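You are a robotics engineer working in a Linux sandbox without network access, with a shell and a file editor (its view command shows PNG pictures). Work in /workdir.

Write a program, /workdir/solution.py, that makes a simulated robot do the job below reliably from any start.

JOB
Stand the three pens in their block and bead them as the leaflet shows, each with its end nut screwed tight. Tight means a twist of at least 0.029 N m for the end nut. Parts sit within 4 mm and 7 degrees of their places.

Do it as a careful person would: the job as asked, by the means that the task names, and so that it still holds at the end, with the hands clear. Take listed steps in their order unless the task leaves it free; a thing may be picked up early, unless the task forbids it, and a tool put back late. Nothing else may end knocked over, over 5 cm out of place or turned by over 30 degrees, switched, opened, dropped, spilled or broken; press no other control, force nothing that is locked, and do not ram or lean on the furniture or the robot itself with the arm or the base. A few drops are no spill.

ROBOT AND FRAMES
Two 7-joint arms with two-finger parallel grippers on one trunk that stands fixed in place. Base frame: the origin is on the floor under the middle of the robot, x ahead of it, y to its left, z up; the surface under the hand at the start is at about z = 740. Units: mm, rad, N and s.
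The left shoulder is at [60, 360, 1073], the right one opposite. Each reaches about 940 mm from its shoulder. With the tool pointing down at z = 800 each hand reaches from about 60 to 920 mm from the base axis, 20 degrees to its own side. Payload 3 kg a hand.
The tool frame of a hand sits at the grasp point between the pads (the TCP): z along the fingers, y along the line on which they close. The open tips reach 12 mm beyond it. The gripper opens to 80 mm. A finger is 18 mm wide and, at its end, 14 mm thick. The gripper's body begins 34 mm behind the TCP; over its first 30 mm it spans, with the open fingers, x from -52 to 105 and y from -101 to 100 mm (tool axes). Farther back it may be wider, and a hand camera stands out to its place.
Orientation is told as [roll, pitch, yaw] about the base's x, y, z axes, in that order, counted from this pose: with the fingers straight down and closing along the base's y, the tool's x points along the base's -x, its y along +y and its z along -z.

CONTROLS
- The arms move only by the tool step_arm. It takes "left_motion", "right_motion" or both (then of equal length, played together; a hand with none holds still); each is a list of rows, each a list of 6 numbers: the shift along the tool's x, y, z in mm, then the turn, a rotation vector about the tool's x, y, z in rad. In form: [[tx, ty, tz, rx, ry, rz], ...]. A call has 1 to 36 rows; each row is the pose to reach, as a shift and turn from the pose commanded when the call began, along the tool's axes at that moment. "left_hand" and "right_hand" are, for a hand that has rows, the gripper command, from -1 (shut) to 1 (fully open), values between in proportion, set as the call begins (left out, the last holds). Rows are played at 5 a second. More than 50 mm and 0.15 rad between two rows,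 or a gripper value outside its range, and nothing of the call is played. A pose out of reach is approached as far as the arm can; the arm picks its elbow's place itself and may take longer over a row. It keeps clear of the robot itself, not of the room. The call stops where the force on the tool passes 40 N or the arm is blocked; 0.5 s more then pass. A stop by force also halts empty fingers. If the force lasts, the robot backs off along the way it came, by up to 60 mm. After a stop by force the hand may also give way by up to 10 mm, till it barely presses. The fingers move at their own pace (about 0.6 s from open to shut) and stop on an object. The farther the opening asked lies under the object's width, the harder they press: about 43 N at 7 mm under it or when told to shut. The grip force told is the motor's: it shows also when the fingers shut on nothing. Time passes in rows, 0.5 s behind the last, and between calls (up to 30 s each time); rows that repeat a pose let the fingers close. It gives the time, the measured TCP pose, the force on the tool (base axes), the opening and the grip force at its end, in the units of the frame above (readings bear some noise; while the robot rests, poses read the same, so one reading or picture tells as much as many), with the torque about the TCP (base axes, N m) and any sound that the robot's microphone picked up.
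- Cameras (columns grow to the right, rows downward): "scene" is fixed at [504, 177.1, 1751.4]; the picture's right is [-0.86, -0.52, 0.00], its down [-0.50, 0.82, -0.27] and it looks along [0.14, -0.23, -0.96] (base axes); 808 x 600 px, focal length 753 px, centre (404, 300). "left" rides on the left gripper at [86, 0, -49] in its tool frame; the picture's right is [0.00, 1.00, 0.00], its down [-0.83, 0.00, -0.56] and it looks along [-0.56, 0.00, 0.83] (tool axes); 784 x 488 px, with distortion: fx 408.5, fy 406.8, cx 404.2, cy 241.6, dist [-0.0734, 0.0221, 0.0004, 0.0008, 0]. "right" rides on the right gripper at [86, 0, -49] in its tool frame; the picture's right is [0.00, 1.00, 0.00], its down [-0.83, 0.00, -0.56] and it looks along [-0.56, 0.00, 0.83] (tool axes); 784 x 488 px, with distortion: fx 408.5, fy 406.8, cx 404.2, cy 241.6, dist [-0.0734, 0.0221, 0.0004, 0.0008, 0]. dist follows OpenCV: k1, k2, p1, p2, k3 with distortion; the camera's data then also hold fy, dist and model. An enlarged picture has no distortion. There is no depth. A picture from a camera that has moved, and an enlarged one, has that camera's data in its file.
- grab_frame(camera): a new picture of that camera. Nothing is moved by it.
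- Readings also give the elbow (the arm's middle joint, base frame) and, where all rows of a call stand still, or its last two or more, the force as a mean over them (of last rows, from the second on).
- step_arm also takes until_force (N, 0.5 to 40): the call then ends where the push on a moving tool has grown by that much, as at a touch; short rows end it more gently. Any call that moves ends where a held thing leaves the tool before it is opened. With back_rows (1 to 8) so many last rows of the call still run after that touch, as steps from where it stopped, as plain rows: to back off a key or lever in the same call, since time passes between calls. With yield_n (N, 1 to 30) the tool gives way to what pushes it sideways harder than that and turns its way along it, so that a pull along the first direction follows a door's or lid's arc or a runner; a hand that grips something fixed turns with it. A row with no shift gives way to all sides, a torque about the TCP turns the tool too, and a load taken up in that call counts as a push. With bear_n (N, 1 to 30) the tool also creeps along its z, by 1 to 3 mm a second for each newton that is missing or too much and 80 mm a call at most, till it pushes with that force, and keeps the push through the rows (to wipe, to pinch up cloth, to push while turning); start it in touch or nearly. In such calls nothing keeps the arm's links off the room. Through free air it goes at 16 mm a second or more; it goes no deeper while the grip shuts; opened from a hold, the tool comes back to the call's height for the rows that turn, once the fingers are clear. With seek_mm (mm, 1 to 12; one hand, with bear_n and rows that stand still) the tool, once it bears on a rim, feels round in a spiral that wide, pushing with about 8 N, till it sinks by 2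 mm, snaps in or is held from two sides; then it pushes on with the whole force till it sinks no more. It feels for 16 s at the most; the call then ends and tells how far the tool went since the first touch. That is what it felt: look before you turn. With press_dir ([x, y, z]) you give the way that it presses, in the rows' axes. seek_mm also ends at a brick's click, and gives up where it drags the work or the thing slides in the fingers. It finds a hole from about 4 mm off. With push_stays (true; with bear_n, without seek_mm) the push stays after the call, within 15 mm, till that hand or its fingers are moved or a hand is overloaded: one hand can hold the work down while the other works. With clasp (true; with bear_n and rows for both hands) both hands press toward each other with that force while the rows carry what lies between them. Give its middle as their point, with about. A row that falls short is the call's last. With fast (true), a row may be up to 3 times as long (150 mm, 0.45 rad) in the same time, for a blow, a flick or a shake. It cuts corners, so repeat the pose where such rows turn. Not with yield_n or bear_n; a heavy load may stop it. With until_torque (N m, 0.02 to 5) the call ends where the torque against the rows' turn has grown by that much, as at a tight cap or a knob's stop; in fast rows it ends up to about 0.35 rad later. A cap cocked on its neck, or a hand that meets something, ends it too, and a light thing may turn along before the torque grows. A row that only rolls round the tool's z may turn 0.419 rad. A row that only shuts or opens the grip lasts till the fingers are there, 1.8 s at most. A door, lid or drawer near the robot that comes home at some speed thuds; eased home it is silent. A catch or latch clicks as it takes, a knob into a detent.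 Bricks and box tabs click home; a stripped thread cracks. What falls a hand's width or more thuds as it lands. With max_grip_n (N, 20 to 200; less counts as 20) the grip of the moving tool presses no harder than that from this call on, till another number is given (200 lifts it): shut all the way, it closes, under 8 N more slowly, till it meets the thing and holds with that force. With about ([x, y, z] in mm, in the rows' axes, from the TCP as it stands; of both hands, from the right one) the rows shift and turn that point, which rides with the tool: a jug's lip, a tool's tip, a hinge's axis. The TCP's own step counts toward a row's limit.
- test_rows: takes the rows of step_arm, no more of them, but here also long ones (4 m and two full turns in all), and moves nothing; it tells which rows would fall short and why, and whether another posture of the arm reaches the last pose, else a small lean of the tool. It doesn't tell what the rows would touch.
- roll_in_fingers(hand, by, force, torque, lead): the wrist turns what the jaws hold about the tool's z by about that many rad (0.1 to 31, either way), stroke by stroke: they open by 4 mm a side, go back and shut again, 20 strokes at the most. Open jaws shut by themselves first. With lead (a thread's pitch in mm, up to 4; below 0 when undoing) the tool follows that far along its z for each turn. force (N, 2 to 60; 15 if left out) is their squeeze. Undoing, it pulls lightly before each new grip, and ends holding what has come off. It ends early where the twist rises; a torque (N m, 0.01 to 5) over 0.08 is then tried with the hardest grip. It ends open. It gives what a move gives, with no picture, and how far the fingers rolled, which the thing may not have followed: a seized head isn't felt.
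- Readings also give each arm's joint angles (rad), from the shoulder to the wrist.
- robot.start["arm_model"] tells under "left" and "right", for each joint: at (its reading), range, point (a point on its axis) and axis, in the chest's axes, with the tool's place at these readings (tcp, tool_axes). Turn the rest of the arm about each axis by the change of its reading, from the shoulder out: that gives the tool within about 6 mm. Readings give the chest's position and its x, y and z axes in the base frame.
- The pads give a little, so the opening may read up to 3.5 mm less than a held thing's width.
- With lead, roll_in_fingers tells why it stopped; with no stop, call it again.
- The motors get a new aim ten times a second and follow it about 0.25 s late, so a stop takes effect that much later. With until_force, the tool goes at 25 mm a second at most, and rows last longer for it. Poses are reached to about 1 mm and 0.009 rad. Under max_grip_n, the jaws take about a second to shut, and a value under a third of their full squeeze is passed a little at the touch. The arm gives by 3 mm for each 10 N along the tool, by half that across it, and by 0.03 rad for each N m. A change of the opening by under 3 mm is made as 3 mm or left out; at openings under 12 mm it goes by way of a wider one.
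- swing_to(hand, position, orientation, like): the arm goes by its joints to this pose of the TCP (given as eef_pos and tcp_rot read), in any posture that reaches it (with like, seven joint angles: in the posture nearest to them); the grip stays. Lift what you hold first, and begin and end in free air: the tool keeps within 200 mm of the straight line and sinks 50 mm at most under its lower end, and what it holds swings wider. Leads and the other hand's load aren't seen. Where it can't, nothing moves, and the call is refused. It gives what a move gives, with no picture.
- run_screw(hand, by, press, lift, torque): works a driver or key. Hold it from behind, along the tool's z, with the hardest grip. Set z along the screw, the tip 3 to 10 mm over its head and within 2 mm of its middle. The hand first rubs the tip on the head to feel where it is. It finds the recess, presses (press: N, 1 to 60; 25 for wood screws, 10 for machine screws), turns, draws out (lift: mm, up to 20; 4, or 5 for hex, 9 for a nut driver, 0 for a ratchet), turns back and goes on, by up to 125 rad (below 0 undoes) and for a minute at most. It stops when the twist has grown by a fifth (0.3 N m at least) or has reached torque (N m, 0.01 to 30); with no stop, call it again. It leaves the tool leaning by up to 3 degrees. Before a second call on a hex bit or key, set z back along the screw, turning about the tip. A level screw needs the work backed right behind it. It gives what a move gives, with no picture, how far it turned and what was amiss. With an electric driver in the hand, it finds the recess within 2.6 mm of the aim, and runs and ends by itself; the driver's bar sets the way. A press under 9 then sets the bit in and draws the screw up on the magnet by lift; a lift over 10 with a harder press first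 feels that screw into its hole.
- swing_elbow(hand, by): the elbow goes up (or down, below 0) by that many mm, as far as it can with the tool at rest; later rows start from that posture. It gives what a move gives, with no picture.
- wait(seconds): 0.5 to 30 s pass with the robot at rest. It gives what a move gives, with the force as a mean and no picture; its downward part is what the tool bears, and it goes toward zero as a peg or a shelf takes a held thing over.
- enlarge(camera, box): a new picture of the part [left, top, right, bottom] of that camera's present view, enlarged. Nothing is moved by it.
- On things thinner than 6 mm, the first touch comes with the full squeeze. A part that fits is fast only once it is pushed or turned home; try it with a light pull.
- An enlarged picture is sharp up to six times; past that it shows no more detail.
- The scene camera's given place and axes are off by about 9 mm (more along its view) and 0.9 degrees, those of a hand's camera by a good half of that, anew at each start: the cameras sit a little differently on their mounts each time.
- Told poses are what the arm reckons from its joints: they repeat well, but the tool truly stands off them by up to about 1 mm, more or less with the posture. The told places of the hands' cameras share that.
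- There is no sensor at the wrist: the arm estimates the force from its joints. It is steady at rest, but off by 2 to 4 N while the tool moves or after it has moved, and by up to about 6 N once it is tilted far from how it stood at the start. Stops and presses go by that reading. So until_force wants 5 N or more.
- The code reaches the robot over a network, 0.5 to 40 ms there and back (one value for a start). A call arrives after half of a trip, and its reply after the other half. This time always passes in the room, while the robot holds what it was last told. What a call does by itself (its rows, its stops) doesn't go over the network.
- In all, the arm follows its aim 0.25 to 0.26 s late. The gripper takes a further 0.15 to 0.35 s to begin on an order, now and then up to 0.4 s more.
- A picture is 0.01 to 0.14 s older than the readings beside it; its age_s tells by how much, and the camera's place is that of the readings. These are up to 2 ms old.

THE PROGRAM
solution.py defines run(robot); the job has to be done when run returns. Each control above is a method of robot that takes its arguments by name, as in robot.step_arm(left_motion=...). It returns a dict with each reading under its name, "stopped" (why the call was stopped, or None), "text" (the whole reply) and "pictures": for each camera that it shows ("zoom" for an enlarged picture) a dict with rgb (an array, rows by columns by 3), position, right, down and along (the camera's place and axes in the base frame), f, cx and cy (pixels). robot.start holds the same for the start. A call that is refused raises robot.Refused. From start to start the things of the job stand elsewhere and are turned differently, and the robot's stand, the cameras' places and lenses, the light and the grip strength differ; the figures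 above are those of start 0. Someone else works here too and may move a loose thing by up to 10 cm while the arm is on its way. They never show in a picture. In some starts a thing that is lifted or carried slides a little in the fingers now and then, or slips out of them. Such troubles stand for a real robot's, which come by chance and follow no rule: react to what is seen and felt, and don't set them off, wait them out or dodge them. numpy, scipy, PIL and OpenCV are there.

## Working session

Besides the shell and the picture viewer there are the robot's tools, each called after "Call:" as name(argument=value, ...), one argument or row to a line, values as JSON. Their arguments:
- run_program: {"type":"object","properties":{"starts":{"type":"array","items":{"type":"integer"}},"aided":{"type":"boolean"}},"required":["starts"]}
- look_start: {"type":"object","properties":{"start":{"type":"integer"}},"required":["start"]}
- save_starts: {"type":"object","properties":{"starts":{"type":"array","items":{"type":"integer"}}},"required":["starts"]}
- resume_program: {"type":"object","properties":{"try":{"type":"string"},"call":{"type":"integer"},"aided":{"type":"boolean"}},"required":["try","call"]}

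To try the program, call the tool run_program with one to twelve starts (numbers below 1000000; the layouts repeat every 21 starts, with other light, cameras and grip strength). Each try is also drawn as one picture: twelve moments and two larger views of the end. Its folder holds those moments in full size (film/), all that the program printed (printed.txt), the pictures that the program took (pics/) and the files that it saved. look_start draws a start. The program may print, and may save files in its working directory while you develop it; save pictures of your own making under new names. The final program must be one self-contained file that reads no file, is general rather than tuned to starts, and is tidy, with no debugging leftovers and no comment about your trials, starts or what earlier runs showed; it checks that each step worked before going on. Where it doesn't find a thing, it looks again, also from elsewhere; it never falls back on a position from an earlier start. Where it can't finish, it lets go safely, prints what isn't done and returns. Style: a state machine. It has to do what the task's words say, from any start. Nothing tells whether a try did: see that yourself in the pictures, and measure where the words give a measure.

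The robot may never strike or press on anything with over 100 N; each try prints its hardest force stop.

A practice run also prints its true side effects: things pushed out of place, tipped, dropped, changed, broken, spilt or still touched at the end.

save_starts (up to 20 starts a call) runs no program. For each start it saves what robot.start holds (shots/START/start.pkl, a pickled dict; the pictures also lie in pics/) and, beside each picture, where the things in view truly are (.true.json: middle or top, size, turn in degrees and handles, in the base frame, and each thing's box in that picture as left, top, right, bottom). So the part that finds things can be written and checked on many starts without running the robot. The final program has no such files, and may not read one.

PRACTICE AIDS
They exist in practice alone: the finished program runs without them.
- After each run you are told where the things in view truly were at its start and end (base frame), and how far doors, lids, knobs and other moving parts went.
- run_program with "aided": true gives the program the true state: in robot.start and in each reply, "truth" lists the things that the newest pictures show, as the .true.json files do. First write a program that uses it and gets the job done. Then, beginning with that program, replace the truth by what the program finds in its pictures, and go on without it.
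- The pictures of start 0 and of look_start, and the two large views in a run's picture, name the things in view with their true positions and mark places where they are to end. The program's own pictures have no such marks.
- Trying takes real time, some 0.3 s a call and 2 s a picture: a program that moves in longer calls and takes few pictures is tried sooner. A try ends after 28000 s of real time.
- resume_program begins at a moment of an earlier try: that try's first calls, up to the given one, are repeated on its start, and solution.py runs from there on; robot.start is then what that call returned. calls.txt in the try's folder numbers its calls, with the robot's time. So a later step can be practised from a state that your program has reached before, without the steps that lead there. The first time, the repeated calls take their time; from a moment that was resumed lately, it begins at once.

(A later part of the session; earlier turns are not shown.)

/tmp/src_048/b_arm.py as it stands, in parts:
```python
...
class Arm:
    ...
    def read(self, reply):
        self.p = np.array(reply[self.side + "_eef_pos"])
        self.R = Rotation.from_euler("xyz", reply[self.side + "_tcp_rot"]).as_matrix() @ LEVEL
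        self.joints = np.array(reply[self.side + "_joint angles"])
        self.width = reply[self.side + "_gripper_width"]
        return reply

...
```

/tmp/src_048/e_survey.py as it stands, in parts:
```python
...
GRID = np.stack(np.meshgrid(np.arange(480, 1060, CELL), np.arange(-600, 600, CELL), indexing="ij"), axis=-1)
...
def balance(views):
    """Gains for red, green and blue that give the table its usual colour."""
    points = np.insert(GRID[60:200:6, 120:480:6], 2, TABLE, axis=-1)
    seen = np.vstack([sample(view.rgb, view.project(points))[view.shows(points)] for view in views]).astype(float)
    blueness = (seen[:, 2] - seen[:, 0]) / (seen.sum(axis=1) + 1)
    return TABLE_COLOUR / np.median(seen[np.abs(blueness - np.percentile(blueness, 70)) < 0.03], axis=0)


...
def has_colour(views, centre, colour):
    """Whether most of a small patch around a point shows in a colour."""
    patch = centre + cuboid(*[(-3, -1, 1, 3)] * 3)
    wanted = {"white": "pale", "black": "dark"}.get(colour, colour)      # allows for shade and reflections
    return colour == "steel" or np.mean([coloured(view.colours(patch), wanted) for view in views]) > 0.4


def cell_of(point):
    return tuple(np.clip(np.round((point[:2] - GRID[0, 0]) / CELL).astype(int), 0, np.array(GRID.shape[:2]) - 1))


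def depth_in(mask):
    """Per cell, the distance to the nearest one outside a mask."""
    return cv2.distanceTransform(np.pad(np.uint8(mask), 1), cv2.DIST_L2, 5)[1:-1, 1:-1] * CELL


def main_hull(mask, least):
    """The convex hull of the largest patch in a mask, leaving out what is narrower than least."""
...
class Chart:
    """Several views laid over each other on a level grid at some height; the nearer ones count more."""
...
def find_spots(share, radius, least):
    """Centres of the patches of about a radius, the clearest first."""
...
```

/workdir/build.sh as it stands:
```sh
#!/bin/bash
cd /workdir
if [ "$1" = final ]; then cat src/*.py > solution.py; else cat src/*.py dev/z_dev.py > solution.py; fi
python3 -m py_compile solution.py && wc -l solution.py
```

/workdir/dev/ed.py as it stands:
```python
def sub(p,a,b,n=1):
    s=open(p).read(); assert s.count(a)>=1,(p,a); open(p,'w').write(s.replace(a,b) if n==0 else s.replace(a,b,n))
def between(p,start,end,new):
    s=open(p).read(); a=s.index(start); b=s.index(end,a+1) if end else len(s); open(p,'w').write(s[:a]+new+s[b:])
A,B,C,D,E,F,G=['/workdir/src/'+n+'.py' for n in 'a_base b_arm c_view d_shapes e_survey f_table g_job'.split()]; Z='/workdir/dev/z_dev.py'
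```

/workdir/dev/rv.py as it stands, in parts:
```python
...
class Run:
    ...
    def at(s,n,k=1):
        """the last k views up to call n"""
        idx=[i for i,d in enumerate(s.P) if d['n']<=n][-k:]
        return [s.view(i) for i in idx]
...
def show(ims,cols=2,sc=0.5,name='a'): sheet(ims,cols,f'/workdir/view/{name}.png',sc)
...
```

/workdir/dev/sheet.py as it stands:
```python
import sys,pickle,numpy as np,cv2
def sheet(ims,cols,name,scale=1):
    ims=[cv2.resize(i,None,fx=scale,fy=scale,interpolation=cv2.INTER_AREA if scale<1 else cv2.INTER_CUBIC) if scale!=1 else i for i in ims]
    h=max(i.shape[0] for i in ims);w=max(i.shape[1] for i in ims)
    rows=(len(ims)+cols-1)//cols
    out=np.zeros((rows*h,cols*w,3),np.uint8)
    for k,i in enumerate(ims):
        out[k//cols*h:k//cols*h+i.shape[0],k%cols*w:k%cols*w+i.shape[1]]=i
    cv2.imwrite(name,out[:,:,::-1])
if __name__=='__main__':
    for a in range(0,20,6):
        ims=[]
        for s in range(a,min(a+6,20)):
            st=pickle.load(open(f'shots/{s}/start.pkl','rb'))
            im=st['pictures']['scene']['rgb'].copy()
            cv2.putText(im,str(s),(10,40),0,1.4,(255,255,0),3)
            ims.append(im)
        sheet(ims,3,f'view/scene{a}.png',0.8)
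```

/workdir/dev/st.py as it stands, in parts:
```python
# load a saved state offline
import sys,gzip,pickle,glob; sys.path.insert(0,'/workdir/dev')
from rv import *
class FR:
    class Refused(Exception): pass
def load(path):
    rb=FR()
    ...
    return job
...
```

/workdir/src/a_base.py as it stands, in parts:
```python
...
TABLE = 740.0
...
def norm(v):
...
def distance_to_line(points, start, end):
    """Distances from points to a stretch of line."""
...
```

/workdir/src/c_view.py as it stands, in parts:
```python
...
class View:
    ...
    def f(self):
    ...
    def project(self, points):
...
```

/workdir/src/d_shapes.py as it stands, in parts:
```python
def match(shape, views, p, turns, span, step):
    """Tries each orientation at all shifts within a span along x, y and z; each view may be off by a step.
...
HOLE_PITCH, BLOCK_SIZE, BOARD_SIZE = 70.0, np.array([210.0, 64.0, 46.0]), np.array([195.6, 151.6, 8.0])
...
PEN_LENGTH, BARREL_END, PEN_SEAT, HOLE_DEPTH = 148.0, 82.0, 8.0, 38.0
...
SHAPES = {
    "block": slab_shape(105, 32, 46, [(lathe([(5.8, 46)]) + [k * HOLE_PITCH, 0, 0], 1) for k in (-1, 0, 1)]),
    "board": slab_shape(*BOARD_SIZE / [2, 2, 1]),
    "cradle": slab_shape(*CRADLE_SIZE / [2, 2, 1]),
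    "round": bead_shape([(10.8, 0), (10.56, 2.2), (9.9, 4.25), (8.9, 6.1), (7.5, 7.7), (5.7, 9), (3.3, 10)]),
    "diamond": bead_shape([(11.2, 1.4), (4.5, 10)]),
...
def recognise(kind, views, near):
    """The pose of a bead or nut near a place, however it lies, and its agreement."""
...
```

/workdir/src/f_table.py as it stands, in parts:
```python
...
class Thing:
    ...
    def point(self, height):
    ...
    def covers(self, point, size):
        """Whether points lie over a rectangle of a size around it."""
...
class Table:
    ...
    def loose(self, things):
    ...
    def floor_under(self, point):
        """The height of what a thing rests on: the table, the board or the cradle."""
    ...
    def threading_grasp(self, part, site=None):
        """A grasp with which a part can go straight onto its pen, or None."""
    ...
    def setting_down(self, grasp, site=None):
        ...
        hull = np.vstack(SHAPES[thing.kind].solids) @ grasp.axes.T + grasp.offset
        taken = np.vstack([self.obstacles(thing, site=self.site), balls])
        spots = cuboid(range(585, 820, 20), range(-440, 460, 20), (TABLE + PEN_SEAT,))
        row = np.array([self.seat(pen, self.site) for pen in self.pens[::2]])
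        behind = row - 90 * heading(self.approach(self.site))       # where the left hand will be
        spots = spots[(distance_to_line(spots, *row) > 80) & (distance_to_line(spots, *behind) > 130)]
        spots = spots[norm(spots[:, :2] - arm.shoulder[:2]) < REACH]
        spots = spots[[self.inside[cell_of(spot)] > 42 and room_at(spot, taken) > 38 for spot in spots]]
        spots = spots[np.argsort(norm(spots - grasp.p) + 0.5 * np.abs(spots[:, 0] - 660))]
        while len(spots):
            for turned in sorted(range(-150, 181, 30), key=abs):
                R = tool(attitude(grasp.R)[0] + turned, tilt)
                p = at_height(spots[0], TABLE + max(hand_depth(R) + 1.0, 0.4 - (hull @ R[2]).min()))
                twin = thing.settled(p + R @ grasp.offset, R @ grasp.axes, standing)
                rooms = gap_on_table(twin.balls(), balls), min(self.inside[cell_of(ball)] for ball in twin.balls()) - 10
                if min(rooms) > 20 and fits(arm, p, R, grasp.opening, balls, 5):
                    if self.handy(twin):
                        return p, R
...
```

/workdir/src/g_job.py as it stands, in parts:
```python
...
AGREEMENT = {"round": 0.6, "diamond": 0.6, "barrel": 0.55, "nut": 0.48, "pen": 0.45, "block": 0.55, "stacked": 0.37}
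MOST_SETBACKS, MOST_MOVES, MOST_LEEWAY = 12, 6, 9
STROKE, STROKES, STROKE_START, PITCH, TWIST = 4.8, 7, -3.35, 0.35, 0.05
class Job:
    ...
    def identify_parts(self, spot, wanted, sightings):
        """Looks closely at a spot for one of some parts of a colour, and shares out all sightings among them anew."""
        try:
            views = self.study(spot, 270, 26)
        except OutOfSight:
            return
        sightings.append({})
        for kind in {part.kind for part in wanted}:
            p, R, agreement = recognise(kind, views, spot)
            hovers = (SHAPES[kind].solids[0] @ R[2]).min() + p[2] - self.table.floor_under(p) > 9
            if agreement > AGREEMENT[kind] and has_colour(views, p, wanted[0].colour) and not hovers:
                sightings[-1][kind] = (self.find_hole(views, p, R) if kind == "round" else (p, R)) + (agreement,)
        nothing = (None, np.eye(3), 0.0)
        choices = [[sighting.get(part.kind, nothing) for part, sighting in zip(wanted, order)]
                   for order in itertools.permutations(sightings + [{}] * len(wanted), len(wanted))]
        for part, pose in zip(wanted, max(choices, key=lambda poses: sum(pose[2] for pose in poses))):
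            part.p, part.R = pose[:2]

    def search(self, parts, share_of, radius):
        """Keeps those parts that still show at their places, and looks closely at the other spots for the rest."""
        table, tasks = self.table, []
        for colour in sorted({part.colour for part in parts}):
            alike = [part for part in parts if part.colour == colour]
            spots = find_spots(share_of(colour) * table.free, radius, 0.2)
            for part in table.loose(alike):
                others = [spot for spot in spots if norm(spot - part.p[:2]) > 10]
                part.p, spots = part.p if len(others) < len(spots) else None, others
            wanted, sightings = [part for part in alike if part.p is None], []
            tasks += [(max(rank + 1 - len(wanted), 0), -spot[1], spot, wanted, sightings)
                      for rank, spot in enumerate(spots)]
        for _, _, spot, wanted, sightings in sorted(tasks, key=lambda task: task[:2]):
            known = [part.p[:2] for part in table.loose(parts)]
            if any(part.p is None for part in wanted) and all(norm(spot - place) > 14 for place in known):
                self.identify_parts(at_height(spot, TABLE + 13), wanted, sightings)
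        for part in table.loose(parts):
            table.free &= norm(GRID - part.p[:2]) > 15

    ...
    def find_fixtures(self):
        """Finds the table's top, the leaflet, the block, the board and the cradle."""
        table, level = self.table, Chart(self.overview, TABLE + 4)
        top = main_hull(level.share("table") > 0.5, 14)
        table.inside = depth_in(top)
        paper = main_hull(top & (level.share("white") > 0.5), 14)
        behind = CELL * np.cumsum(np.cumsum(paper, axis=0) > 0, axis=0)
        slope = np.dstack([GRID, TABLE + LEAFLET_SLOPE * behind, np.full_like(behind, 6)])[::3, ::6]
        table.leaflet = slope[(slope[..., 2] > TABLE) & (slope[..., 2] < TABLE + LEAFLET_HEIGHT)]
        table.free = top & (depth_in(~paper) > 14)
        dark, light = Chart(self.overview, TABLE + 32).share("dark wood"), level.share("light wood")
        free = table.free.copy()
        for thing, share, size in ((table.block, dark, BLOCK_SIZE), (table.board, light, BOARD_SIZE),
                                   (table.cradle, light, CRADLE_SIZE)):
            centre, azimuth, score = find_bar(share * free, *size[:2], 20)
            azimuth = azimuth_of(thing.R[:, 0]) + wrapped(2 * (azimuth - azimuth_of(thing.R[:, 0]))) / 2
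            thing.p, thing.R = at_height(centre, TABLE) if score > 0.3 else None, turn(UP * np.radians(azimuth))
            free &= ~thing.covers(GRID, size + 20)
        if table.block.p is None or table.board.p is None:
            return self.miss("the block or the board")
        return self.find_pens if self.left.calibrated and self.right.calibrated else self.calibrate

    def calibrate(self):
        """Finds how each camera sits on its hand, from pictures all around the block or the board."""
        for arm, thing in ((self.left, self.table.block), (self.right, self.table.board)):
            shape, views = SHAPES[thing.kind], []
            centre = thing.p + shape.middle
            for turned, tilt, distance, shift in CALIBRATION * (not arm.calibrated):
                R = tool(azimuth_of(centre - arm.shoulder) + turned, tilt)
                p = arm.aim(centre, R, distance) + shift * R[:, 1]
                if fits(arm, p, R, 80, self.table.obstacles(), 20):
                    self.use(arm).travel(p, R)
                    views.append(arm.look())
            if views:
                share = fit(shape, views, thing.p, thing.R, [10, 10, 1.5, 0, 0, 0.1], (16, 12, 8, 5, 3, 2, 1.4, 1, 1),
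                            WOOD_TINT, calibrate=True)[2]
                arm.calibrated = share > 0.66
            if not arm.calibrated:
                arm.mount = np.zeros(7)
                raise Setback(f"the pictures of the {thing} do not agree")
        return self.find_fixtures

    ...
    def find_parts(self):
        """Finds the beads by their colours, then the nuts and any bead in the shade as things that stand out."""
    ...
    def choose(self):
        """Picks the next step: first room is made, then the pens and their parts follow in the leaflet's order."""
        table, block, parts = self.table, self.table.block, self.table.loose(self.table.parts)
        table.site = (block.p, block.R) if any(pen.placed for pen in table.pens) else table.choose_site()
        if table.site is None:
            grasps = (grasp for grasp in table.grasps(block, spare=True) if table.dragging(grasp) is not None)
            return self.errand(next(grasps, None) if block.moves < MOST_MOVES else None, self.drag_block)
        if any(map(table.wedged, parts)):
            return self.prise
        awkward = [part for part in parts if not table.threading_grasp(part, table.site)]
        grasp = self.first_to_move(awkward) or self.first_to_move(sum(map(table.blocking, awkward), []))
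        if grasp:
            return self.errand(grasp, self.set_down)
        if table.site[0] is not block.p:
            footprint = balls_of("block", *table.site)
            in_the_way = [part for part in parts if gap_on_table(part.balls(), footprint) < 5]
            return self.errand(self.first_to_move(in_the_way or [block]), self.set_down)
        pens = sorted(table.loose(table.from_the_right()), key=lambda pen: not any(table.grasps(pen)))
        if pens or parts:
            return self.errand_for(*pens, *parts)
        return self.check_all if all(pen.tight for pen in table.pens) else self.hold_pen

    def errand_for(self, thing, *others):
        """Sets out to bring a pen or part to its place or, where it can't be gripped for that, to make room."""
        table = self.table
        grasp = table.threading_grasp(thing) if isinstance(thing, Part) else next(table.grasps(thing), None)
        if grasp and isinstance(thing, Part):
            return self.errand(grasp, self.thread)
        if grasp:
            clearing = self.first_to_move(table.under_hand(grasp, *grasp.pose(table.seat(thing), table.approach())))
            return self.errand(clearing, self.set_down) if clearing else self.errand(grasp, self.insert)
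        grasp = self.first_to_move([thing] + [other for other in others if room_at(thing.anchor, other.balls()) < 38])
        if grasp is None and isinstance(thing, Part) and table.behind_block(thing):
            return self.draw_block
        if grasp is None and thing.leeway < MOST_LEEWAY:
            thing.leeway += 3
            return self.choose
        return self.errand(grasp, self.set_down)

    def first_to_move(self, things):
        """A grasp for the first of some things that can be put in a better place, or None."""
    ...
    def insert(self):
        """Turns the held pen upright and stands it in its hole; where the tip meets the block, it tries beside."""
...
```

```bash
cd /workdir; sed -n 1,103p src/e_survey.py; python3 - <<'E'
import sys; sys.path.insert(0,'dev')
from rv import *
r=Run('056_start131')
ims=[]
for n in (458,512,586,655):
    vs=r.at(n,3); 
    for v in vs[:2]:
        u=v.project(np.array([720,-259,756.])); 
        im=v.rgb.copy(); cv2.circle(im,tuple(int(x) for x in u),30,(0,255,0),1)
        x,y=int(u[0]),int(u[1]); pad=cv2.copyMakeBorder(im,150,150,150,150,cv2.BORDER_CONSTANT)
        ims.append(cv2.resize(pad[y+60:y+240,x+60:x+240],None,fx=2,fy=2))
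show(ims,4,1.0)
E
```

```text
# ------------------------------------------------------------------------------------- the table from above

CELL = 2.0
GRID = np.stack(np.meshgrid(np.arange(480, 1060, CELL), np.arange(-600, 600, CELL), indexing="ij"), axis=-1)
TABLE_COLOUR = np.array([126.0, 141.0, 155.0])
COLOURS = {                                         # ranges of hue, saturation and value under even light
    "red": (345, 12, 0.5, 1, 40, 999), "orange": (13, 36, 0.62, 1, 105, 999), "yellow": (42, 70, 0.55, 1, 60, 999),
    "green": (90, 160, 0.3, 1, 30, 999), "teal": (165, 198, 0.45, 1, 40, 999), "blue": (205, 238, 0.48, 1, 50, 999),
    "purple": (242, 295, 0.3, 1, 35, 999), "pink": (305, 352, 0.22, 0.62, 70, 999), "black": (0, 360, 0, 0.5, 0, 55),
    "white": (0, 360, 0, 0.16, 135, 999), "pale": (0, 360, 0, 0.22, 45, 999), "dark": (0, 360, 0, 1, 0, 60),
    "wood": (5, 48, 0.25, 1, 0, 999), "dark wood": (0, 45, 0.2, 0.62, 30, 112),
    "light wood": (22, 48, 0.25, 0.62, 95, 999), "table": (185, 225, 0.08, 0.35, 50, 215),
}


def balance(views):
    """Gains for red, green and blue that give the table its usual colour."""
    points = np.insert(GRID[60:200:6, 120:480:6], 2, TABLE, axis=-1)
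    seen = np.vstack([sample(view.rgb, view.project(points))[view.shows(points)] for view in views]).astype(float)
    blueness = (seen[:, 2] - seen[:, 0]) / (seen.sum(axis=1) + 1)
    return TABLE_COLOUR / np.median(seen[np.abs(blueness - np.percentile(blueness, 70)) < 0.03], axis=0)


def coloured(rgb, colour):
    """Which pixels of a balanced picture have a colour."""
    hsv = cv2.cvtColor(rgb.reshape(-1, 1, 3).astype(np.float32), cv2.COLOR_RGB2HSV).reshape(rgb.shape)
    hue, saturation, value = np.moveaxis(hsv, -1, 0)
    first, last, dullest, purest, darkest, brightest = COLOURS[colour]
    right_hue = (hue - first) % 360 <= (last - first) % 360.001
    return right_hue & (saturation >= dullest) & (saturation <= purest) & (value >= darkest) & (value <= brightest)


def has_colour(views, centre, colour):
    """Whether most of a small patch around a point shows in a colour."""
    patch = centre + cuboid(*[(-3, -1, 1, 3)] * 3)
    wanted = {"white": "pale", "black": "dark"}.get(colour, colour)      # allows for shade and reflections
    return colour == "steel" or np.mean([coloured(view.colours(patch), wanted) for view in views]) > 0.4


def cell_of(point):
    return tuple(np.clip(np.round((point[:2] - GRID[0, 0]) / CELL).astype(int), 0, np.array(GRID.shape[:2]) - 1))


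def depth_in(mask):
    """Per cell, the distance to the nearest one outside a mask."""
    return cv2.distanceTransform(np.pad(np.uint8(mask), 1), cv2.DIST_L2, 5)[1:-1, 1:-1] * CELL


def main_hull(mask, least):
    """The convex hull of the largest patch in a mask, leaving out what is narrower than least."""
    size = int(least / CELL) | 1
    opened = cv2.morphologyEx(np.uint8(mask), cv2.MORPH_OPEN, np.ones((size, size)))
    count, labels, stats, _ = cv2.connectedComponentsWithStats(opened)
    hull = np.zeros_like(opened)
    if count > 1:
        patch = cv2.findNonZero(np.uint8(labels == 1 + stats[1:, cv2.CC_STAT_AREA].argmax()))
        cv2.fillConvexPoly(hull, cv2.convexHull(patch), 1)
    return hull > 0


class Chart:
    """Several views laid over each other on a level grid at some height; the nearer ones count more."""

    def __init__(self, views, z):
        points = np.insert(GRID, 2, z, axis=-1)
        self.layers = [view.colours(points) for view in views]
        weights = np.float32([view.shows(points) * (300 / norm(points - view.eye)) ** 4 for view in views])
        self.weights = weights / (weights.sum(axis=0) + 1e-6)
        self.seen = self.weights.sum(axis=0)

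    def share(self, *colours):
        """Per cell, the share of the views that show it in one of some colours."""
        return sum(weight * coloured(layer, colour)
                   for weight, layer in zip(self.weights, self.layers) for colour in colours)


def find_bar(share, length, width, rim, step=5):
    """Centre, azimuth and score of the best rectangle with none of the colour in a rim around it."""
    reach = int((np.hypot(length, width) / 2 + rim) / CELL) + 1
    offsets = np.stack(np.mgrid[-reach:reach + 1, -reach:reach + 1], axis=-1) * CELL
    best = (None, 0.0, -np.inf)
    for azimuth in range(-90, 90, step):
        outside = (np.abs(offsets @ turn(UP * np.radians(azimuth))[:2, :2]) - [length / 2, width / 2]).max(axis=-1)
        inner, outer = outside < 0, (outside > CELL) & (outside < CELL + rim)
        scores = cv2.filter2D(share, -1, inner / inner.sum() - outer / outer.sum(), borderType=cv2.BORDER_CONSTANT)
        if scores.max() > best[2]:
            best = (GRID.reshape(-1, 2)[scores.argmax()], azimuth, scores.max())
    return best


def find_spots(share, radius, least):
    """Centres of the patches of about a radius, the clearest first."""
    reach = int(2.4 * radius / CELL) + 1
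    distance = np.hypot(*np.mgrid[-reach:reach + 1, -reach:reach + 1]) * CELL
    inner, outer = distance < radius, (distance > 1.8 * radius) & (distance < 2.4 * radius)
    scores = cv2.filter2D(share, -1, inner / inner.sum() - 1.5 * outer / outer.sum())
    spots = []
    while scores.max() > least and len(spots) < 9:
        spots.append(GRID.reshape(-1, 2)[scores.argmax()])
        scores[norm(GRID - spots[-1]) < 16] = 0
    return spots
```

View /workdir/view/a.png

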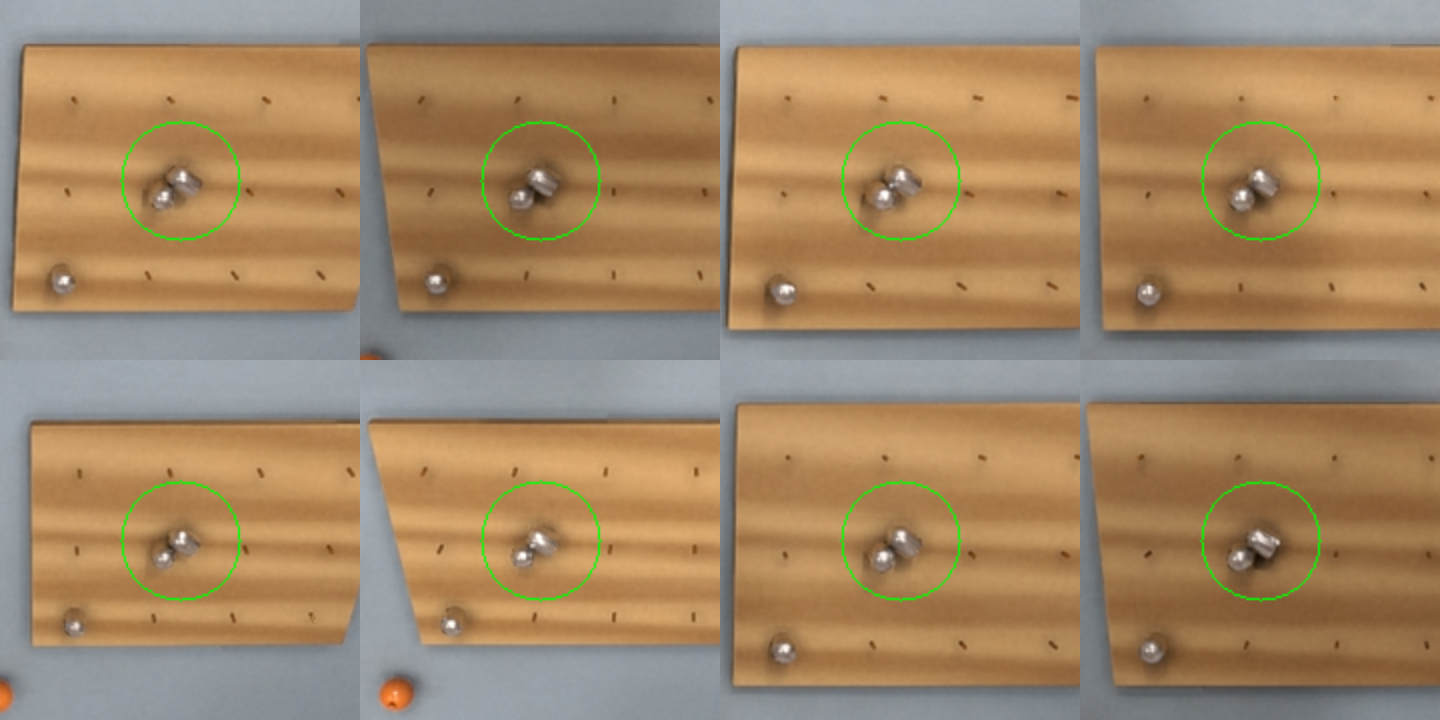

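```bash
cd /workdir; python3 - <<'E'
import sys; sys.path.insert(0,'dev')
from ed import *
sub(G,'MOST_SETBACKS, MOST_MOVES, MOST_LEEWAY = 12, 6, 9','MOST_SETBACKS, MOST_MOVES, MOST_LEEWAY = 20, 10, 9')
sub(G,'arm.calibrated = share > 0.66','arm.calibrated = share > 0.66 - 0.06 * min(self.setbacks, 3)    # a soft lens never agrees well')
sub(G,'''            alike = [part for part in parts if part.colour == colour]
            spots = find_spots(share_of(colour) * table.free, radius, 0.2)
            for part in table.loose(alike):
                others = [spot for spot in spots if norm(spot - part.p[:2]) > 10]
                part.p, spots = part.p if len(others) < len(spots) else None, others
            wanted, sightings = [part for part in alike if part.p is None], []
            tasks += [(max(rank + 1 - len(wanted), 0), -spot[1], spot, wanted, sightings)
                      for rank, spot in enumerate(spots)]
''','''            alike, share = [part for part in parts if part.colour == colour], share_of(colour) * table.free
            for part in table.loose(alike):
                if any(norm(spot - part.p[:2]) < 10 for spot in find_spots(share, radius, 0.2)):
                    share = share * (norm(GRID - part.p[:2]) > radius + 4)
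                else:
                    part.p = None
            wanted, sightings = [part for part in alike if part.p is None], []
            tasks += [(max(rank + 1 - len(wanted), 0), -spot[1], spot, wanted, sightings)
                      for rank, spot in enumerate(find_spots(share, radius, 0.2))]
''')
sub(G,'all(norm(spot - place) > 14 for place in known)','all(norm(spot - place) > radius + 6 for place in known)')
sub(G,'''        sightings.append({})
        for kind in {part.kind for part in wanted}:
            p, R, agreement = recognise(kind, views, spot)
            hovers = (SHAPES[kind].solids[0] @ R[2]).min() + p[2] - self.table.floor_under(p) > 9
            if agreement > AGREEMENT[kind] and has_colour(views, p, wanted[0].colour) and not hovers:
''','''        sightings.append({})
        known = [part.p for part in self.table.loose(self.table.parts) if part.colour == wanted[0].colour]
        for kind in {part.kind for part in wanted}:
            p, R, agreement = recognise(kind, views, spot)
            hovers = (SHAPES[kind].solids[0] @ R[2]).min() + p[2] - self.table.floor_under(p) > 9
            new = not hovers and all(norm(p - place) > 8 for place in known)
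            if agreement > AGREEMENT[kind] and has_colour(views, p, wanted[0].colour) and new:
''')
sub(G,'awkward = [part for part in parts if not table.threading_grasp(part, table.site)]','awkward = [part for part in parts if part.moves < MOST_MOVES and not table.threading_grasp(part, table.site)]')
sub(G,'''            thing.leeway += 3
            return self.choose
''','''            thing.leeway += 3
            return self.choose
        if grasp is None:
            thing.p = None                          # so that it is looked at afresh
''')
sub(F,'''        spots = spots[np.argsort(norm(spots - grasp.p) + 0.5 * np.abs(spots[:, 0] - 660))]
''','''        stride = 40 * np.clip(thing.moves - 2, 0, 4)                # farther each time that it has not helped
        spots = spots[np.argsort(np.abs(norm(spots - grasp.p) - stride) + 0.5 * np.abs(spots[:, 0] - 660))]
''')
E
cat > /tmp/t.py <<'E'
import sys; sys.path.insert(0,'dev')
from st import *
r=Run('056_start131')
for n,s in ((467,451),(521,503),(594,576),(664,646)):
    job=load(f'runs/056_start131/states/{s}_survey.pkl'); t=job.table
    job.overview=r.at(n,6); job.find_fixtures()
    t.free &= (t.inside > 10) & ~t.block.covers(GRID, BLOCK_SIZE + 10)
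    for pen in t.pens: t.free &= distance_to_line(GRID, pen.p[:2], pen.point(PEN_LENGTH)[:2]) > 12
    def idp(spot,wanted,sightings): print('  look',spot,[str(w) for w in wanted])
    job.identify_parts=idp
    print([(str(p),None if p.p is None else p.p.round()) for p in t.parts[-3:]])
    job.find_parts()
vs=r.at(692,2)
for sp in ([720,-260,753],[722,-258,753],[718,-262,753]): print(recognise('nut',vs,np.array(sp,float))[::2])
E
python3 /tmp/t.py
```

```text
[('steel nut', None), ('steel nut', array([ 728., -271.,  758.])), ('steel nut', array([ 777., -319.,  758.]))]
  look [ 720. -260.  753.] ['steel nut']
  look [878. -80. 753.] ['steel nut']
  look [1040.  150.  753.] ['steel nut']
  look [878. -54. 753.] ['steel nut']
  look [1042.  166.  753.] ['steel nut']
  look [878. -34. 753.] ['steel nut']
  look [1040.  340.  753.] ['steel nut']
  look [1040.  -98.  753.] ['steel nut']
  look [1008.  340.  753.] ['steel nut']
Not found: the steel nut
[('steel nut', None), ('steel nut', array([ 728., -271.,  758.])), ('steel nut', array([ 777., -319.,  758.]))]
  look [ 720. -258.  753.] ['steel nut']
  look [970. -96. 753.] ['steel nut']
  look [966. 116. 753.] ['steel nut']
  look [968.  96. 753.] ['steel nut']
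  look [966. 136. 753.] ['steel nut']
  look [900. 162. 753.] ['steel nut']
  look [966. 328. 753.] ['steel nut']
  look [954. -98. 753.] ['steel nut']
  look [918. 326. 753.] ['steel nut']
Not found: the steel nut
[('steel nut', None), ('steel nut', array([ 728., -271.,  758.])), ('steel nut', array([ 777., -319.,  758.]))]
  look [892. 116. 753.] ['steel nut', 'steel nut']
  look [ 722. -260.  753.] ['steel nut', 'steel nut']
  look [890.  94. 753.] ['steel nut', 'steel nut']
  look [888.  68. 753.] ['steel nut', 'steel nut']
  look [988. -38. 753.] ['steel nut', 'steel nut']
  look [886.  42. 753.] ['steel nut', 'steel nut']
  look [884.  18. 753.] ['steel nut', 'steel nut']
  look [880. -26. 753.] ['steel nut', 'steel nut']
  look [882.  -2. 753.] ['steel nut', 'steel nut']
Not found: the steel nut, the steel nut
[('steel nut', None), ('steel nut', array([ 728., -271.,  758.])), ('steel nut', array([ 777., -319.,  758.]))]
  look [ 720. -258.  753.] ['steel nut']
  look [1042. -102.  753.] ['steel nut']
  look [1040.  264.  753.] ['steel nut']
  look [946.  76. 753.] ['steel nut']
  look [964. -60. 753.] ['steel nut']
  look [944.  58. 753.] ['steel nut']
  look [960. -42. 753.] ['steel nut']
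  look [966. 262. 753.] ['steel nut']
  look [962. -26. 753.] ['steel nut']
Not found: the steel nut
(array([ 718.5 , -260.08,  756.37]), np.float64(0.7673209158427408))
(array([ 718.53, -260.09,  756.32]), np.float64(0.7675045688756915))
(array([ 718.5 , -260.08,  756.37]), np.float64(0.7673209158427408))
```

```bash
cd /workdir; python3 - <<'E'
import sys; sys.path.insert(0,'dev')
from ed import *
sub(G,'''                if any(norm(spot - part.p[:2]) < 10 for spot in find_spots(share, radius, 0.2)):
                    share = share * (norm(GRID - part.p[:2]) > radius + 4)
''','''                off = norm(GRID - part.p[:2])
                if any(off[cell_of(spot)] < 10 for spot in find_spots(share * (off < 30), radius, 0.2)):
                    share = share * (off > radius + 4)
''')
sub(G,'table.free = top & (depth_in(~paper) > 14)','table.free = top & (depth_in(behind == 0) > 14)')
E
python3 /tmp/t.py | awk '/look/{printf "%s%s%s ",$2,$3,$4;next}{print}'; grep -n "import\|def " dev/mc.py | head -30; ./build.sh; awk 'length>120' src/*.py
```

```text
[('steel nut', None), ('steel nut', array([ 728., -271.,  758.])), ('steel nut', array([ 777., -319.,  758.]))]
[720.-260. [878.-80.753.] [878.-54.753.] [878.-34.753.] [798.-340. [1040.346.753.] [634.370.753.] [888.-578. [920.-578. Not found: the steel nut
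[('steel nut', None), ('steel nut', array([ 728., -271.,  758.])), ('steel nut', array([ 777., -319.,  758.]))]
[720.-258. [900.162.753.] [966.164.753.] [966.328.753.] [918.326.753.] [614.-62.753.] [622.-4.753.] [652.-4.753.] [798.-342. Not found: the steel nut
[('steel nut', None), ('steel nut', array([ 728., -271.,  758.])), ('steel nut', array([ 777., -319.,  758.]))]
[722.-258. [1040.-104.753.] [892.116.753.] [890.94.753.] [888.68.753.] [886.42.753.] [884.18.753.] [880.-26.753.] [882.-2.753.] Not found: the steel nut
[('steel nut', None), ('steel nut', array([ 728., -271.,  758.])), ('steel nut', array([ 777., -319.,  758.]))]
[720.-258. [1040.264.753.] [946.76.753.] [964.-60.753.] [944.58.753.] [960.-42.753.] [966.262.753.] [962.-26.753.] [960.-6.753.] Not found: the steel nut
(array([ 718.5 , -260.08,  756.37]), np.float64(0.7673209158427408))
(array([ 718.53, -260.09,  756.32]), np.float64(0.7675045688756915))
(array([ 718.5 , -260.08,  756.37]), np.float64(0.7673209158427408))
2:import os; os.environ['OMP_NUM_THREADS']=os.environ['OPENBLAS_NUM_THREADS']='1'
3:import sys,time; sys.path.insert(0,'/workdir/dev')
4:from st import *
10:def disturb(T,th,rng):
16:def disturb_block(T,rng):
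23:def sim(l,seed):
2063 solution.py
```

```bash
cd /workdir; cat > /tmp/t.py <<'E'
import sys; sys.path.insert(0,'dev')
from st import *
r=Run('056_start131'); ims=[]
for n,s in ((467,451),(521,503),(594,576),(664,646)):
    job=load(f'runs/056_start131/states/{s}_survey.pkl'); t=job.table
    job.overview=r.at(n,6); job.find_fixtures()
    c=Chart(job.overview,TABLE+4); im=sum(w[...,None]*l for w,l in zip(c.weights,c.layers)).clip(0,255).astype(np.uint8)
    im=np.ascontiguousarray(im)
    cs,_=cv2.findContours(np.uint8(t.free),cv2.RETR_LIST,cv2.CHAIN_APPROX_NONE); cv2.drawContours(im,cs,-1,(0,255,0),1)
    for b in t.leaflet: im[cell_of(b)]=(255,0,0)
    ims.append(np.ascontiguousarray(im[::-1,::-1]))
show(ims,2,1.15)
E
python3 /tmp/t.py
```

```text
(no output)
```

View /workdir/view/a.png

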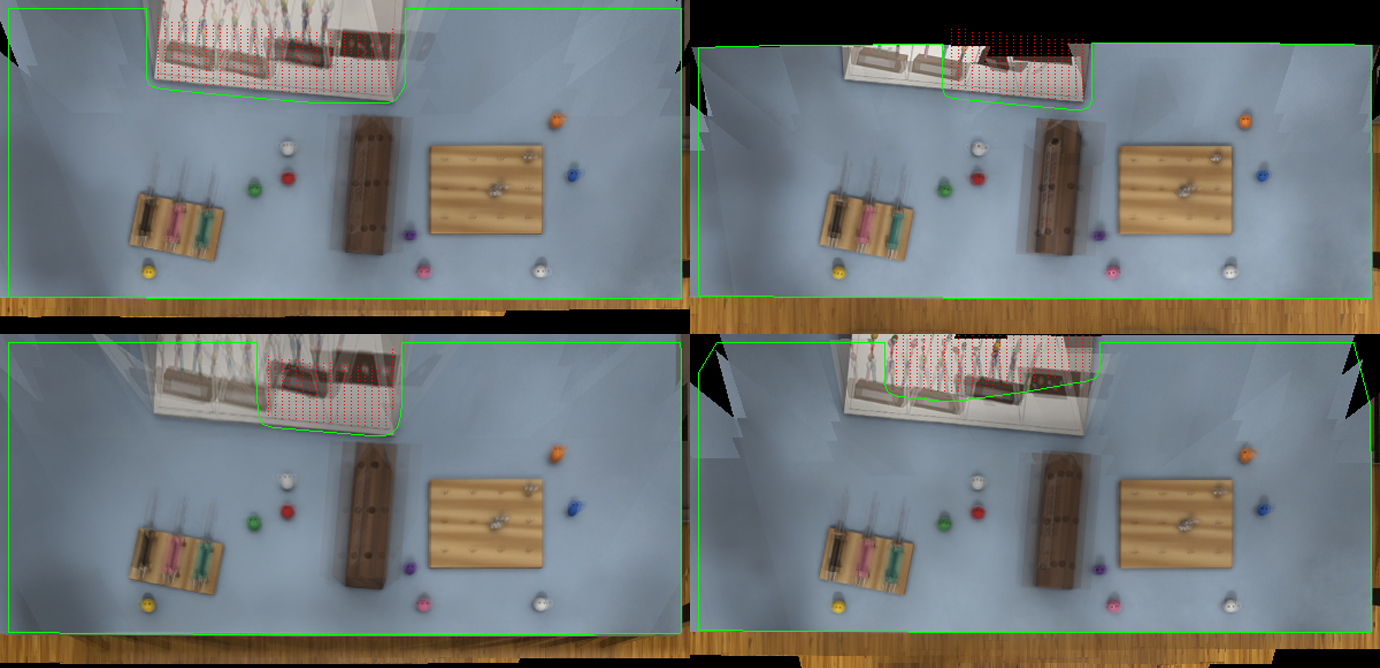

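```bash
cd /workdir; cat > /tmp/t.py <<'E'
import sys,re; sys.path.insert(0,'dev')
from rv import *
from multiprocessing import Pool
def ext(m):
    if not m.any(): return (0,0,0)
    g=GRID[m]; x0=g[:,0].min(); f=g[g[:,0]<x0+90]; return int(x0),int(f[:,1].min()),int(f[:,1].max())
def one(d):
    cv2.setNumThreads(1)
    try: r=Run(os.path.basename(d))
    except Exception: return ''
    ns=[int(m[1]) for l in open(d+'/dev_log.txt') if (m:=re.match(r'\[(\d+) \d+s\] find_fixtures',l))]
    out=[];seen=set()
    for n in ns:
        vs=r.at(n,6)
        if [v.arm.side[0] for v in vs]!=list('rrrlll') or vs[0].p[2]<1000: continue
        key=(round(vs[0].p[0],-1),bool(vs[0].arm.mount.any()))
        if key in seen: continue
        seen.add(key)
        lv=Chart(vs,TABLE+4); top=main_hull(lv.share('table')>0.5,14)
        a=ext(main_hull(top&(lv.share('white')>0.5),14)); b=ext(main_hull(top&(lv.share('pale')-lv.share('table')>0.4),14))
        out.append(f'{int(key[0])}: {a[2]-a[1]}/{b[2]-b[1]} x{b[0]-a[0]:+d}')
    return os.path.basename(d)[9:]+' '+' | '.join(out)
with Pool(2) as P: print('\n'.join(P.map(one,sorted(glob.glob('runs/048_*')+glob.glob('runs/054_*')+glob.glob('runs/056_*')))))
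E
python3 /tmp/t.py
```

```text
100 640: 0/0 x+0
101 640: 886/392 x+314 | 640: 306/342 x+0
102 640: 62/354 x+120 | 640: 418/440 x-4
103 640: 150/54 x+108 | 640: 222/432 x-4
104 640: 368/436 x+394 | 640: 218/430 x-2
105 640: 212/426 x+232 | 640: 218/434 x-74
106 640: 432/308 x+358 | 640: 202/380 x-4
107 640: 312/442 x-20 | 640: 246/442 x-12
108 640: 894/446 x+378
109 640: 868/440 x+338 | 640: 340/414 x-44
110 640: 254/438 x-82 | 640: 260/438 x-24
111 640: 540/434 x+370 | 640: 424/442 x-2
112 640: 380/422 x-2
113 640: 72/44 x-278 | 640: 336/362 x-6
114 640: 690/438 x+342 | 640: 328/438 x-16
115 640: 550/318 x+316 | 640: 278/310 x-2
116 640: 424/434 x+0 | 640: 328/430 x-12
117 640: 336/434 x+330
118 640: 110/56 x-254
119 640: 248/146 x+172
120 640: 260/268 x+136 | 640: 426/438 x-2
121 640: 218/426 x-2
122 640: 874/374 x+328
123 640: 382/444 x+398 | 640: 240/452 x-16
124 640: 208/432 x-14 | 640: 202/428 x-14
125 640: 724/450 x+384 | 640: 210/436 x-2
126 640: 866/436 x+378
127 640: 114/0 x-852 | 640: 372/380 x-2
128 640: 646/440 x+358 | 640: 270/442 x-14
129 640: 230/440 x-14 | 640: 430/440 x-2
130 640: 0/0 x+0
131 640: 394/368 x+334 | 640: 418/434 x-14 | 680: 228/428 x-2 | 560: 220/442 x-16
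132 640: 228/440 x+236 | 640: 230/440 x-12
133 640: 370/278 x+154 | 640: 306/398 x-4
134 640: 1034/346 x+374
135 640: 202/442 x-24 | 640: 416/436 x-4
```

```bash
cd /workdir; python3 - <<'E'
s=open('/tmp/t.py').read()
s=s.replace("        lv=Chart(","        for grp in (vs[:3],vs[3:]):\n            g=balance(grp)\n            for v in grp: v.arm.gains=g\n        lv=Chart(")
s=s.replace("        out.append(f'{int(key[0])}: {a[2]-a[1]}/{b[2]-b[1]} x{b[0]-a[0]:+d}')","""        c=ext(main_hull(top&(lv.share('table')<0.4)&(lv.share('pale')>0.4),14))
        e=ext(main_hull(top&(lv.seen-lv.share('table','wood')+lv.share('white')>0.5),14))
        out.append(f'{a[2]-a[1]}/{b[2]-b[1]}/{c[2]-c[1]}/{e[2]-e[1]} x{a[0]} {b[0]} {c[0]} {e[0]}')""")
open('/tmp/t.py','w').write(s)
E
python3 /tmp/t.py
```

```text
100 234/454/448/458 x938 926 934 922
101 242/392/382/362 x930 858 858 850 | 320/342/342/352 x852 852 852 852
102 424/440/432/450 x936 930 932 930 | 418/440/428/448 x944 938 938 938
103 216/436/436/460 x944 932 932 932 | 216/432/432/444 x936 922 922 922
104 194/436/422/442 x936 932 934 934 | 218/430/424/452 x936 934 934 934
105 228/424/418/436 x944 920 920 920 | 218/434/426/440 x992 918 918 918
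106 208/354/350/368 x910 906 908 906 | 202/380/378/388 x914 910 910 910
107 346/442/432/442 x914 902 906 900 | 242/442/432/452 x916 904 904 904
108 424/446/430/448 x922 918 920 918
109 212/436/436/442 x968 928 928 928 | 340/414/410/418 x970 926 926 926
110 164/438/428/452 x966 878 878 876 | 258/438/428/454 x910 884 886 884
111 350/436/430/456 x922 918 918 918 | 424/442/432/454 x926 912 912 912
112 380/422/416/414 x898 896 896 894
113 296/342/340/370 x946 912 912 912 | 342/362/350/386 x954 916 916 916
114 310/436/436/438 x894 882 890 882 | 342/438/432/440 x902 888 890 888
115 288/312/306/314 x868 864 864 864 | 278/312/308/314 x862 860 860 860
116 424/434/434/464 x960 958 958 958 | 328/430/422/460 x972 960 960 960
117 176/434/422/436 x948 864 866 864
118 314/430/428/446 x986 930 930 930
119 426/442/440/440 x954 950 950 948
120 416/430/422/442 x930 926 926 926 | 326/438/430/444 x934 932 932 932
121 218/428/420/432 x922 920 920 920
122 362/374/370/356 x866 864 864 858
123 418/440/428/456 x946 942 944 942 | 240/452/432/454 x950 934 936 936
124 214/430/428/438 x918 914 914 914 | 202/428/428/436 x928 922 922 922
125 234/440/444/454 x928 926 926 924 | 208/436/422/456 x940 938 938 938
126 418/434/428/446 x920 918 918 916
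127 222/392/380/392 x916 912 912 912 | 236/380/376/388 x912 910 910 910
128 422/438/428/438 x908 902 902 902 | 432/442/432/444 x916 904 904 904
129 424/438/422/438 x910 906 906 906 | 430/440/430/444 x920 916 916 916
130 374/386/376/388 x984 916 916 914
131 254/430/420/452 x910 878 878 876 | 418/434/426/454 x894 882 882 882 | 226/428/424/428 x894 882 882 882 | 418/442/428/444 x898 882 882 882
132 224/442/430/450 x920 908 910 908 | 226/440/428/452 x926 914 914 914
133 358/416/414/420 x892 890 890 888 | 362/398/398/406 x894 892 892 892
134 200/344/342/378 x982 918 920 920
135 250/440/436/444 x888 886 886 886 | 304/436/432/438 x900 888 888 888
```

```bash
cd /workdir; python3 - <<'E'
import sys; sys.path.insert(0,'dev')
from ed import *
sub(G,'paper = main_hull(top & (level.share("white") > 0.5), 14)','paper = main_hull(top & (level.share("pale") - level.share("table") > 0.4), 14)')
E
cat dev/mc.py; grep -n '"white"' src/*.py
```

```text
# offline planner test from saved first-choose states, with noise and disturbances
import os; os.environ['OMP_NUM_THREADS']=os.environ['OPENBLAS_NUM_THREADS']='1'
import sys,time; sys.path.insert(0,'/workdir/dev')
from st import *
cv2.setNumThreads(1)
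first={}
for d in sorted(glob.glob('/workdir/runs/0*_start*')):
    fs=sorted(glob.glob(d+'/states/*_choose.pkl'),key=lambda f:int(os.path.basename(f).split('_')[0]))
    if fs and len(fs)>3 and int(os.path.basename(fs[0]).split('_')[0])<260 and int(os.path.basename(d)[:3])>=25: first[int(d.split('start')[1])%21]=fs[0]
def disturb(T,th,rng):
    for _ in range(200):
        p=th.p+rng.uniform(30,100)*heading(rng.uniform(0,360)); p[2]+=0
        if T.inside[cell_of(p)]<15 or p[0]>920: continue
        if gap_on_table(np.r_[p,11][None],T.obstacles(th))>2:
            p[2]=TABLE+(HALF_HEIGHT[th.kind] if th.upright else WIDTH[th.kind]/2); th.p=p; th.R=turn(UP*rng.uniform(-1,1))@th.R; return
def disturb_block(T,rng):
    b=T.block
    for _ in range(400):
        p=b.p+rng.uniform(50,100)*heading(rng.uniform(0,360)); R=turn(UP*rng.uniform(-0.3,0.3))@b.R; balls=balls_of('block',p,R)
        if min(T.inside[cell_of(x)] for x in balls)<5 or gap_on_table(balls,T.obstacles(b))<3: continue
        b.p,b.R=p,R; return 'BDIST %s/%.0f'%(p[:2].round(),azimuth_of(R[:,0]))
    return 'nodist'
def sim(l,seed):
    rng=np.random.default_rng(seed*100+l); J=load(first[l]); T=J.table; out=[]; t0=time.time(); worst=0
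    for t in T.parts+T.pens+[T.block]: t.p=t.p+np.r_[rng.normal(0,0.4,2),0]*(seed>0)
    hit=rng.integers(0,14) if seed else -1
    if seed>=100: hit=-1; out.append(disturb_block(T,rng))
    try:
        for n in range(45):
            t1=time.time(); st=J.choose(); worst=max(worst,time.time()-t1)
            if st.__name__=='draw_block': T.block.p=T.block.p-DRAW*heading(T.approach()); out.append('DRAW'); continue
            if st.__name__!='fetch': break
            if J.purpose==J.drag_block: T.block.p=T.block.p+T.dragging(J.grasp); T.block.moves+=1; out.append('DRAG>%s'%T.block.p[:2].round()); continue
            g=J.grasp; th=g.thing; az,tilt=attitude(g.R); pur=J.purpose.__name__
            if pur=='insert':
                g.arm.p=g.p; tp=T.turning_poses(g); out.append('T%s/%.0f'%(tp[0][0][:2].astype(int),min(T.inside[cell_of(tp[0][0])],gap_on_table(np.r_[tp[0][0],0][None],T.obstacles(th)))) if tp else 'NOTURN')
            if n>=hit>=0 and isinstance(th,Part): hit=-1; disturb(T,th,rng); out.append('DIST %s>%s'%(str(th)[:8],th.p[:2].round())); continue
            th.moves+=1
            if isinstance(th,Part) and seed: g.axes=turn([0,rng.normal(0,0.04),0])@g.axes
            if pur=='thread' and T.threading_azimuth(g) is None: pur='set_down'
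            if pur=='set_down':
                pose=T.setting_down(g)
                if pose is None: out.append('NOROOM '+str(th)); continue
                p,R=pose; th.p,th.R=p+R@g.offset,R@g.axes; res=np.degrees(np.arccos(min(abs(th.axis[2]),1)))
                if th.kind=='block': th.p[2]=740; out.append('BLOCK>%s/%.0f'%(th.p[:2].round(),T.approach()))
                else:
                    out.append('mv:%s.%s.%.0f'%(str(th)[:8].replace(' ','_'),g.arm.side[0],res))
                    tw=th.settled(th.p,th.R,res<26); th.p,th.R=tw.p,tw.R
                    if th.kind!='nut' and th.axis[2]<0: th.R=pointing(-th.axis)
            else:
                th.placed=True
                if th.kind=='pen': th.p,th.R=T.seat(th),np.eye(3)
        else: out.append('ENDLESS')
    except Setback as e: out.append('SETBACK '+str(e))
    bad=any(k in ' '.join(out) for k in('SETBACK','ENDLESS','NOROOM'))
    lee=max(t.leeway for t in T.parts+T.pens)
    print('BAD' if bad else 'ok ',l,seed,' '.join(out),'lee',lee,'%.0fs worst %.0fs'%(time.time()-t0,worst),flush=True)
if __name__=='__main__':
    seeds=[int(s) for s in sys.argv[1].split(',')]
    for seed in seeds:
        for l in (map(int,sys.argv[2:]) if sys.argv[2:] else sorted(first)): sim(l,seed)
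src/e_survey.py:12:    "white": (0, 360, 0, 0.16, 135, 999), "pale": (0, 360, 0, 0.22, 45, 999), "dark": (0, 360, 0, 1, 0, 60),
src/e_survey.py:38:    wanted = {"white": "pale", "black": "dark"}.get(colour, colour)      # allows for shade and reflections
```

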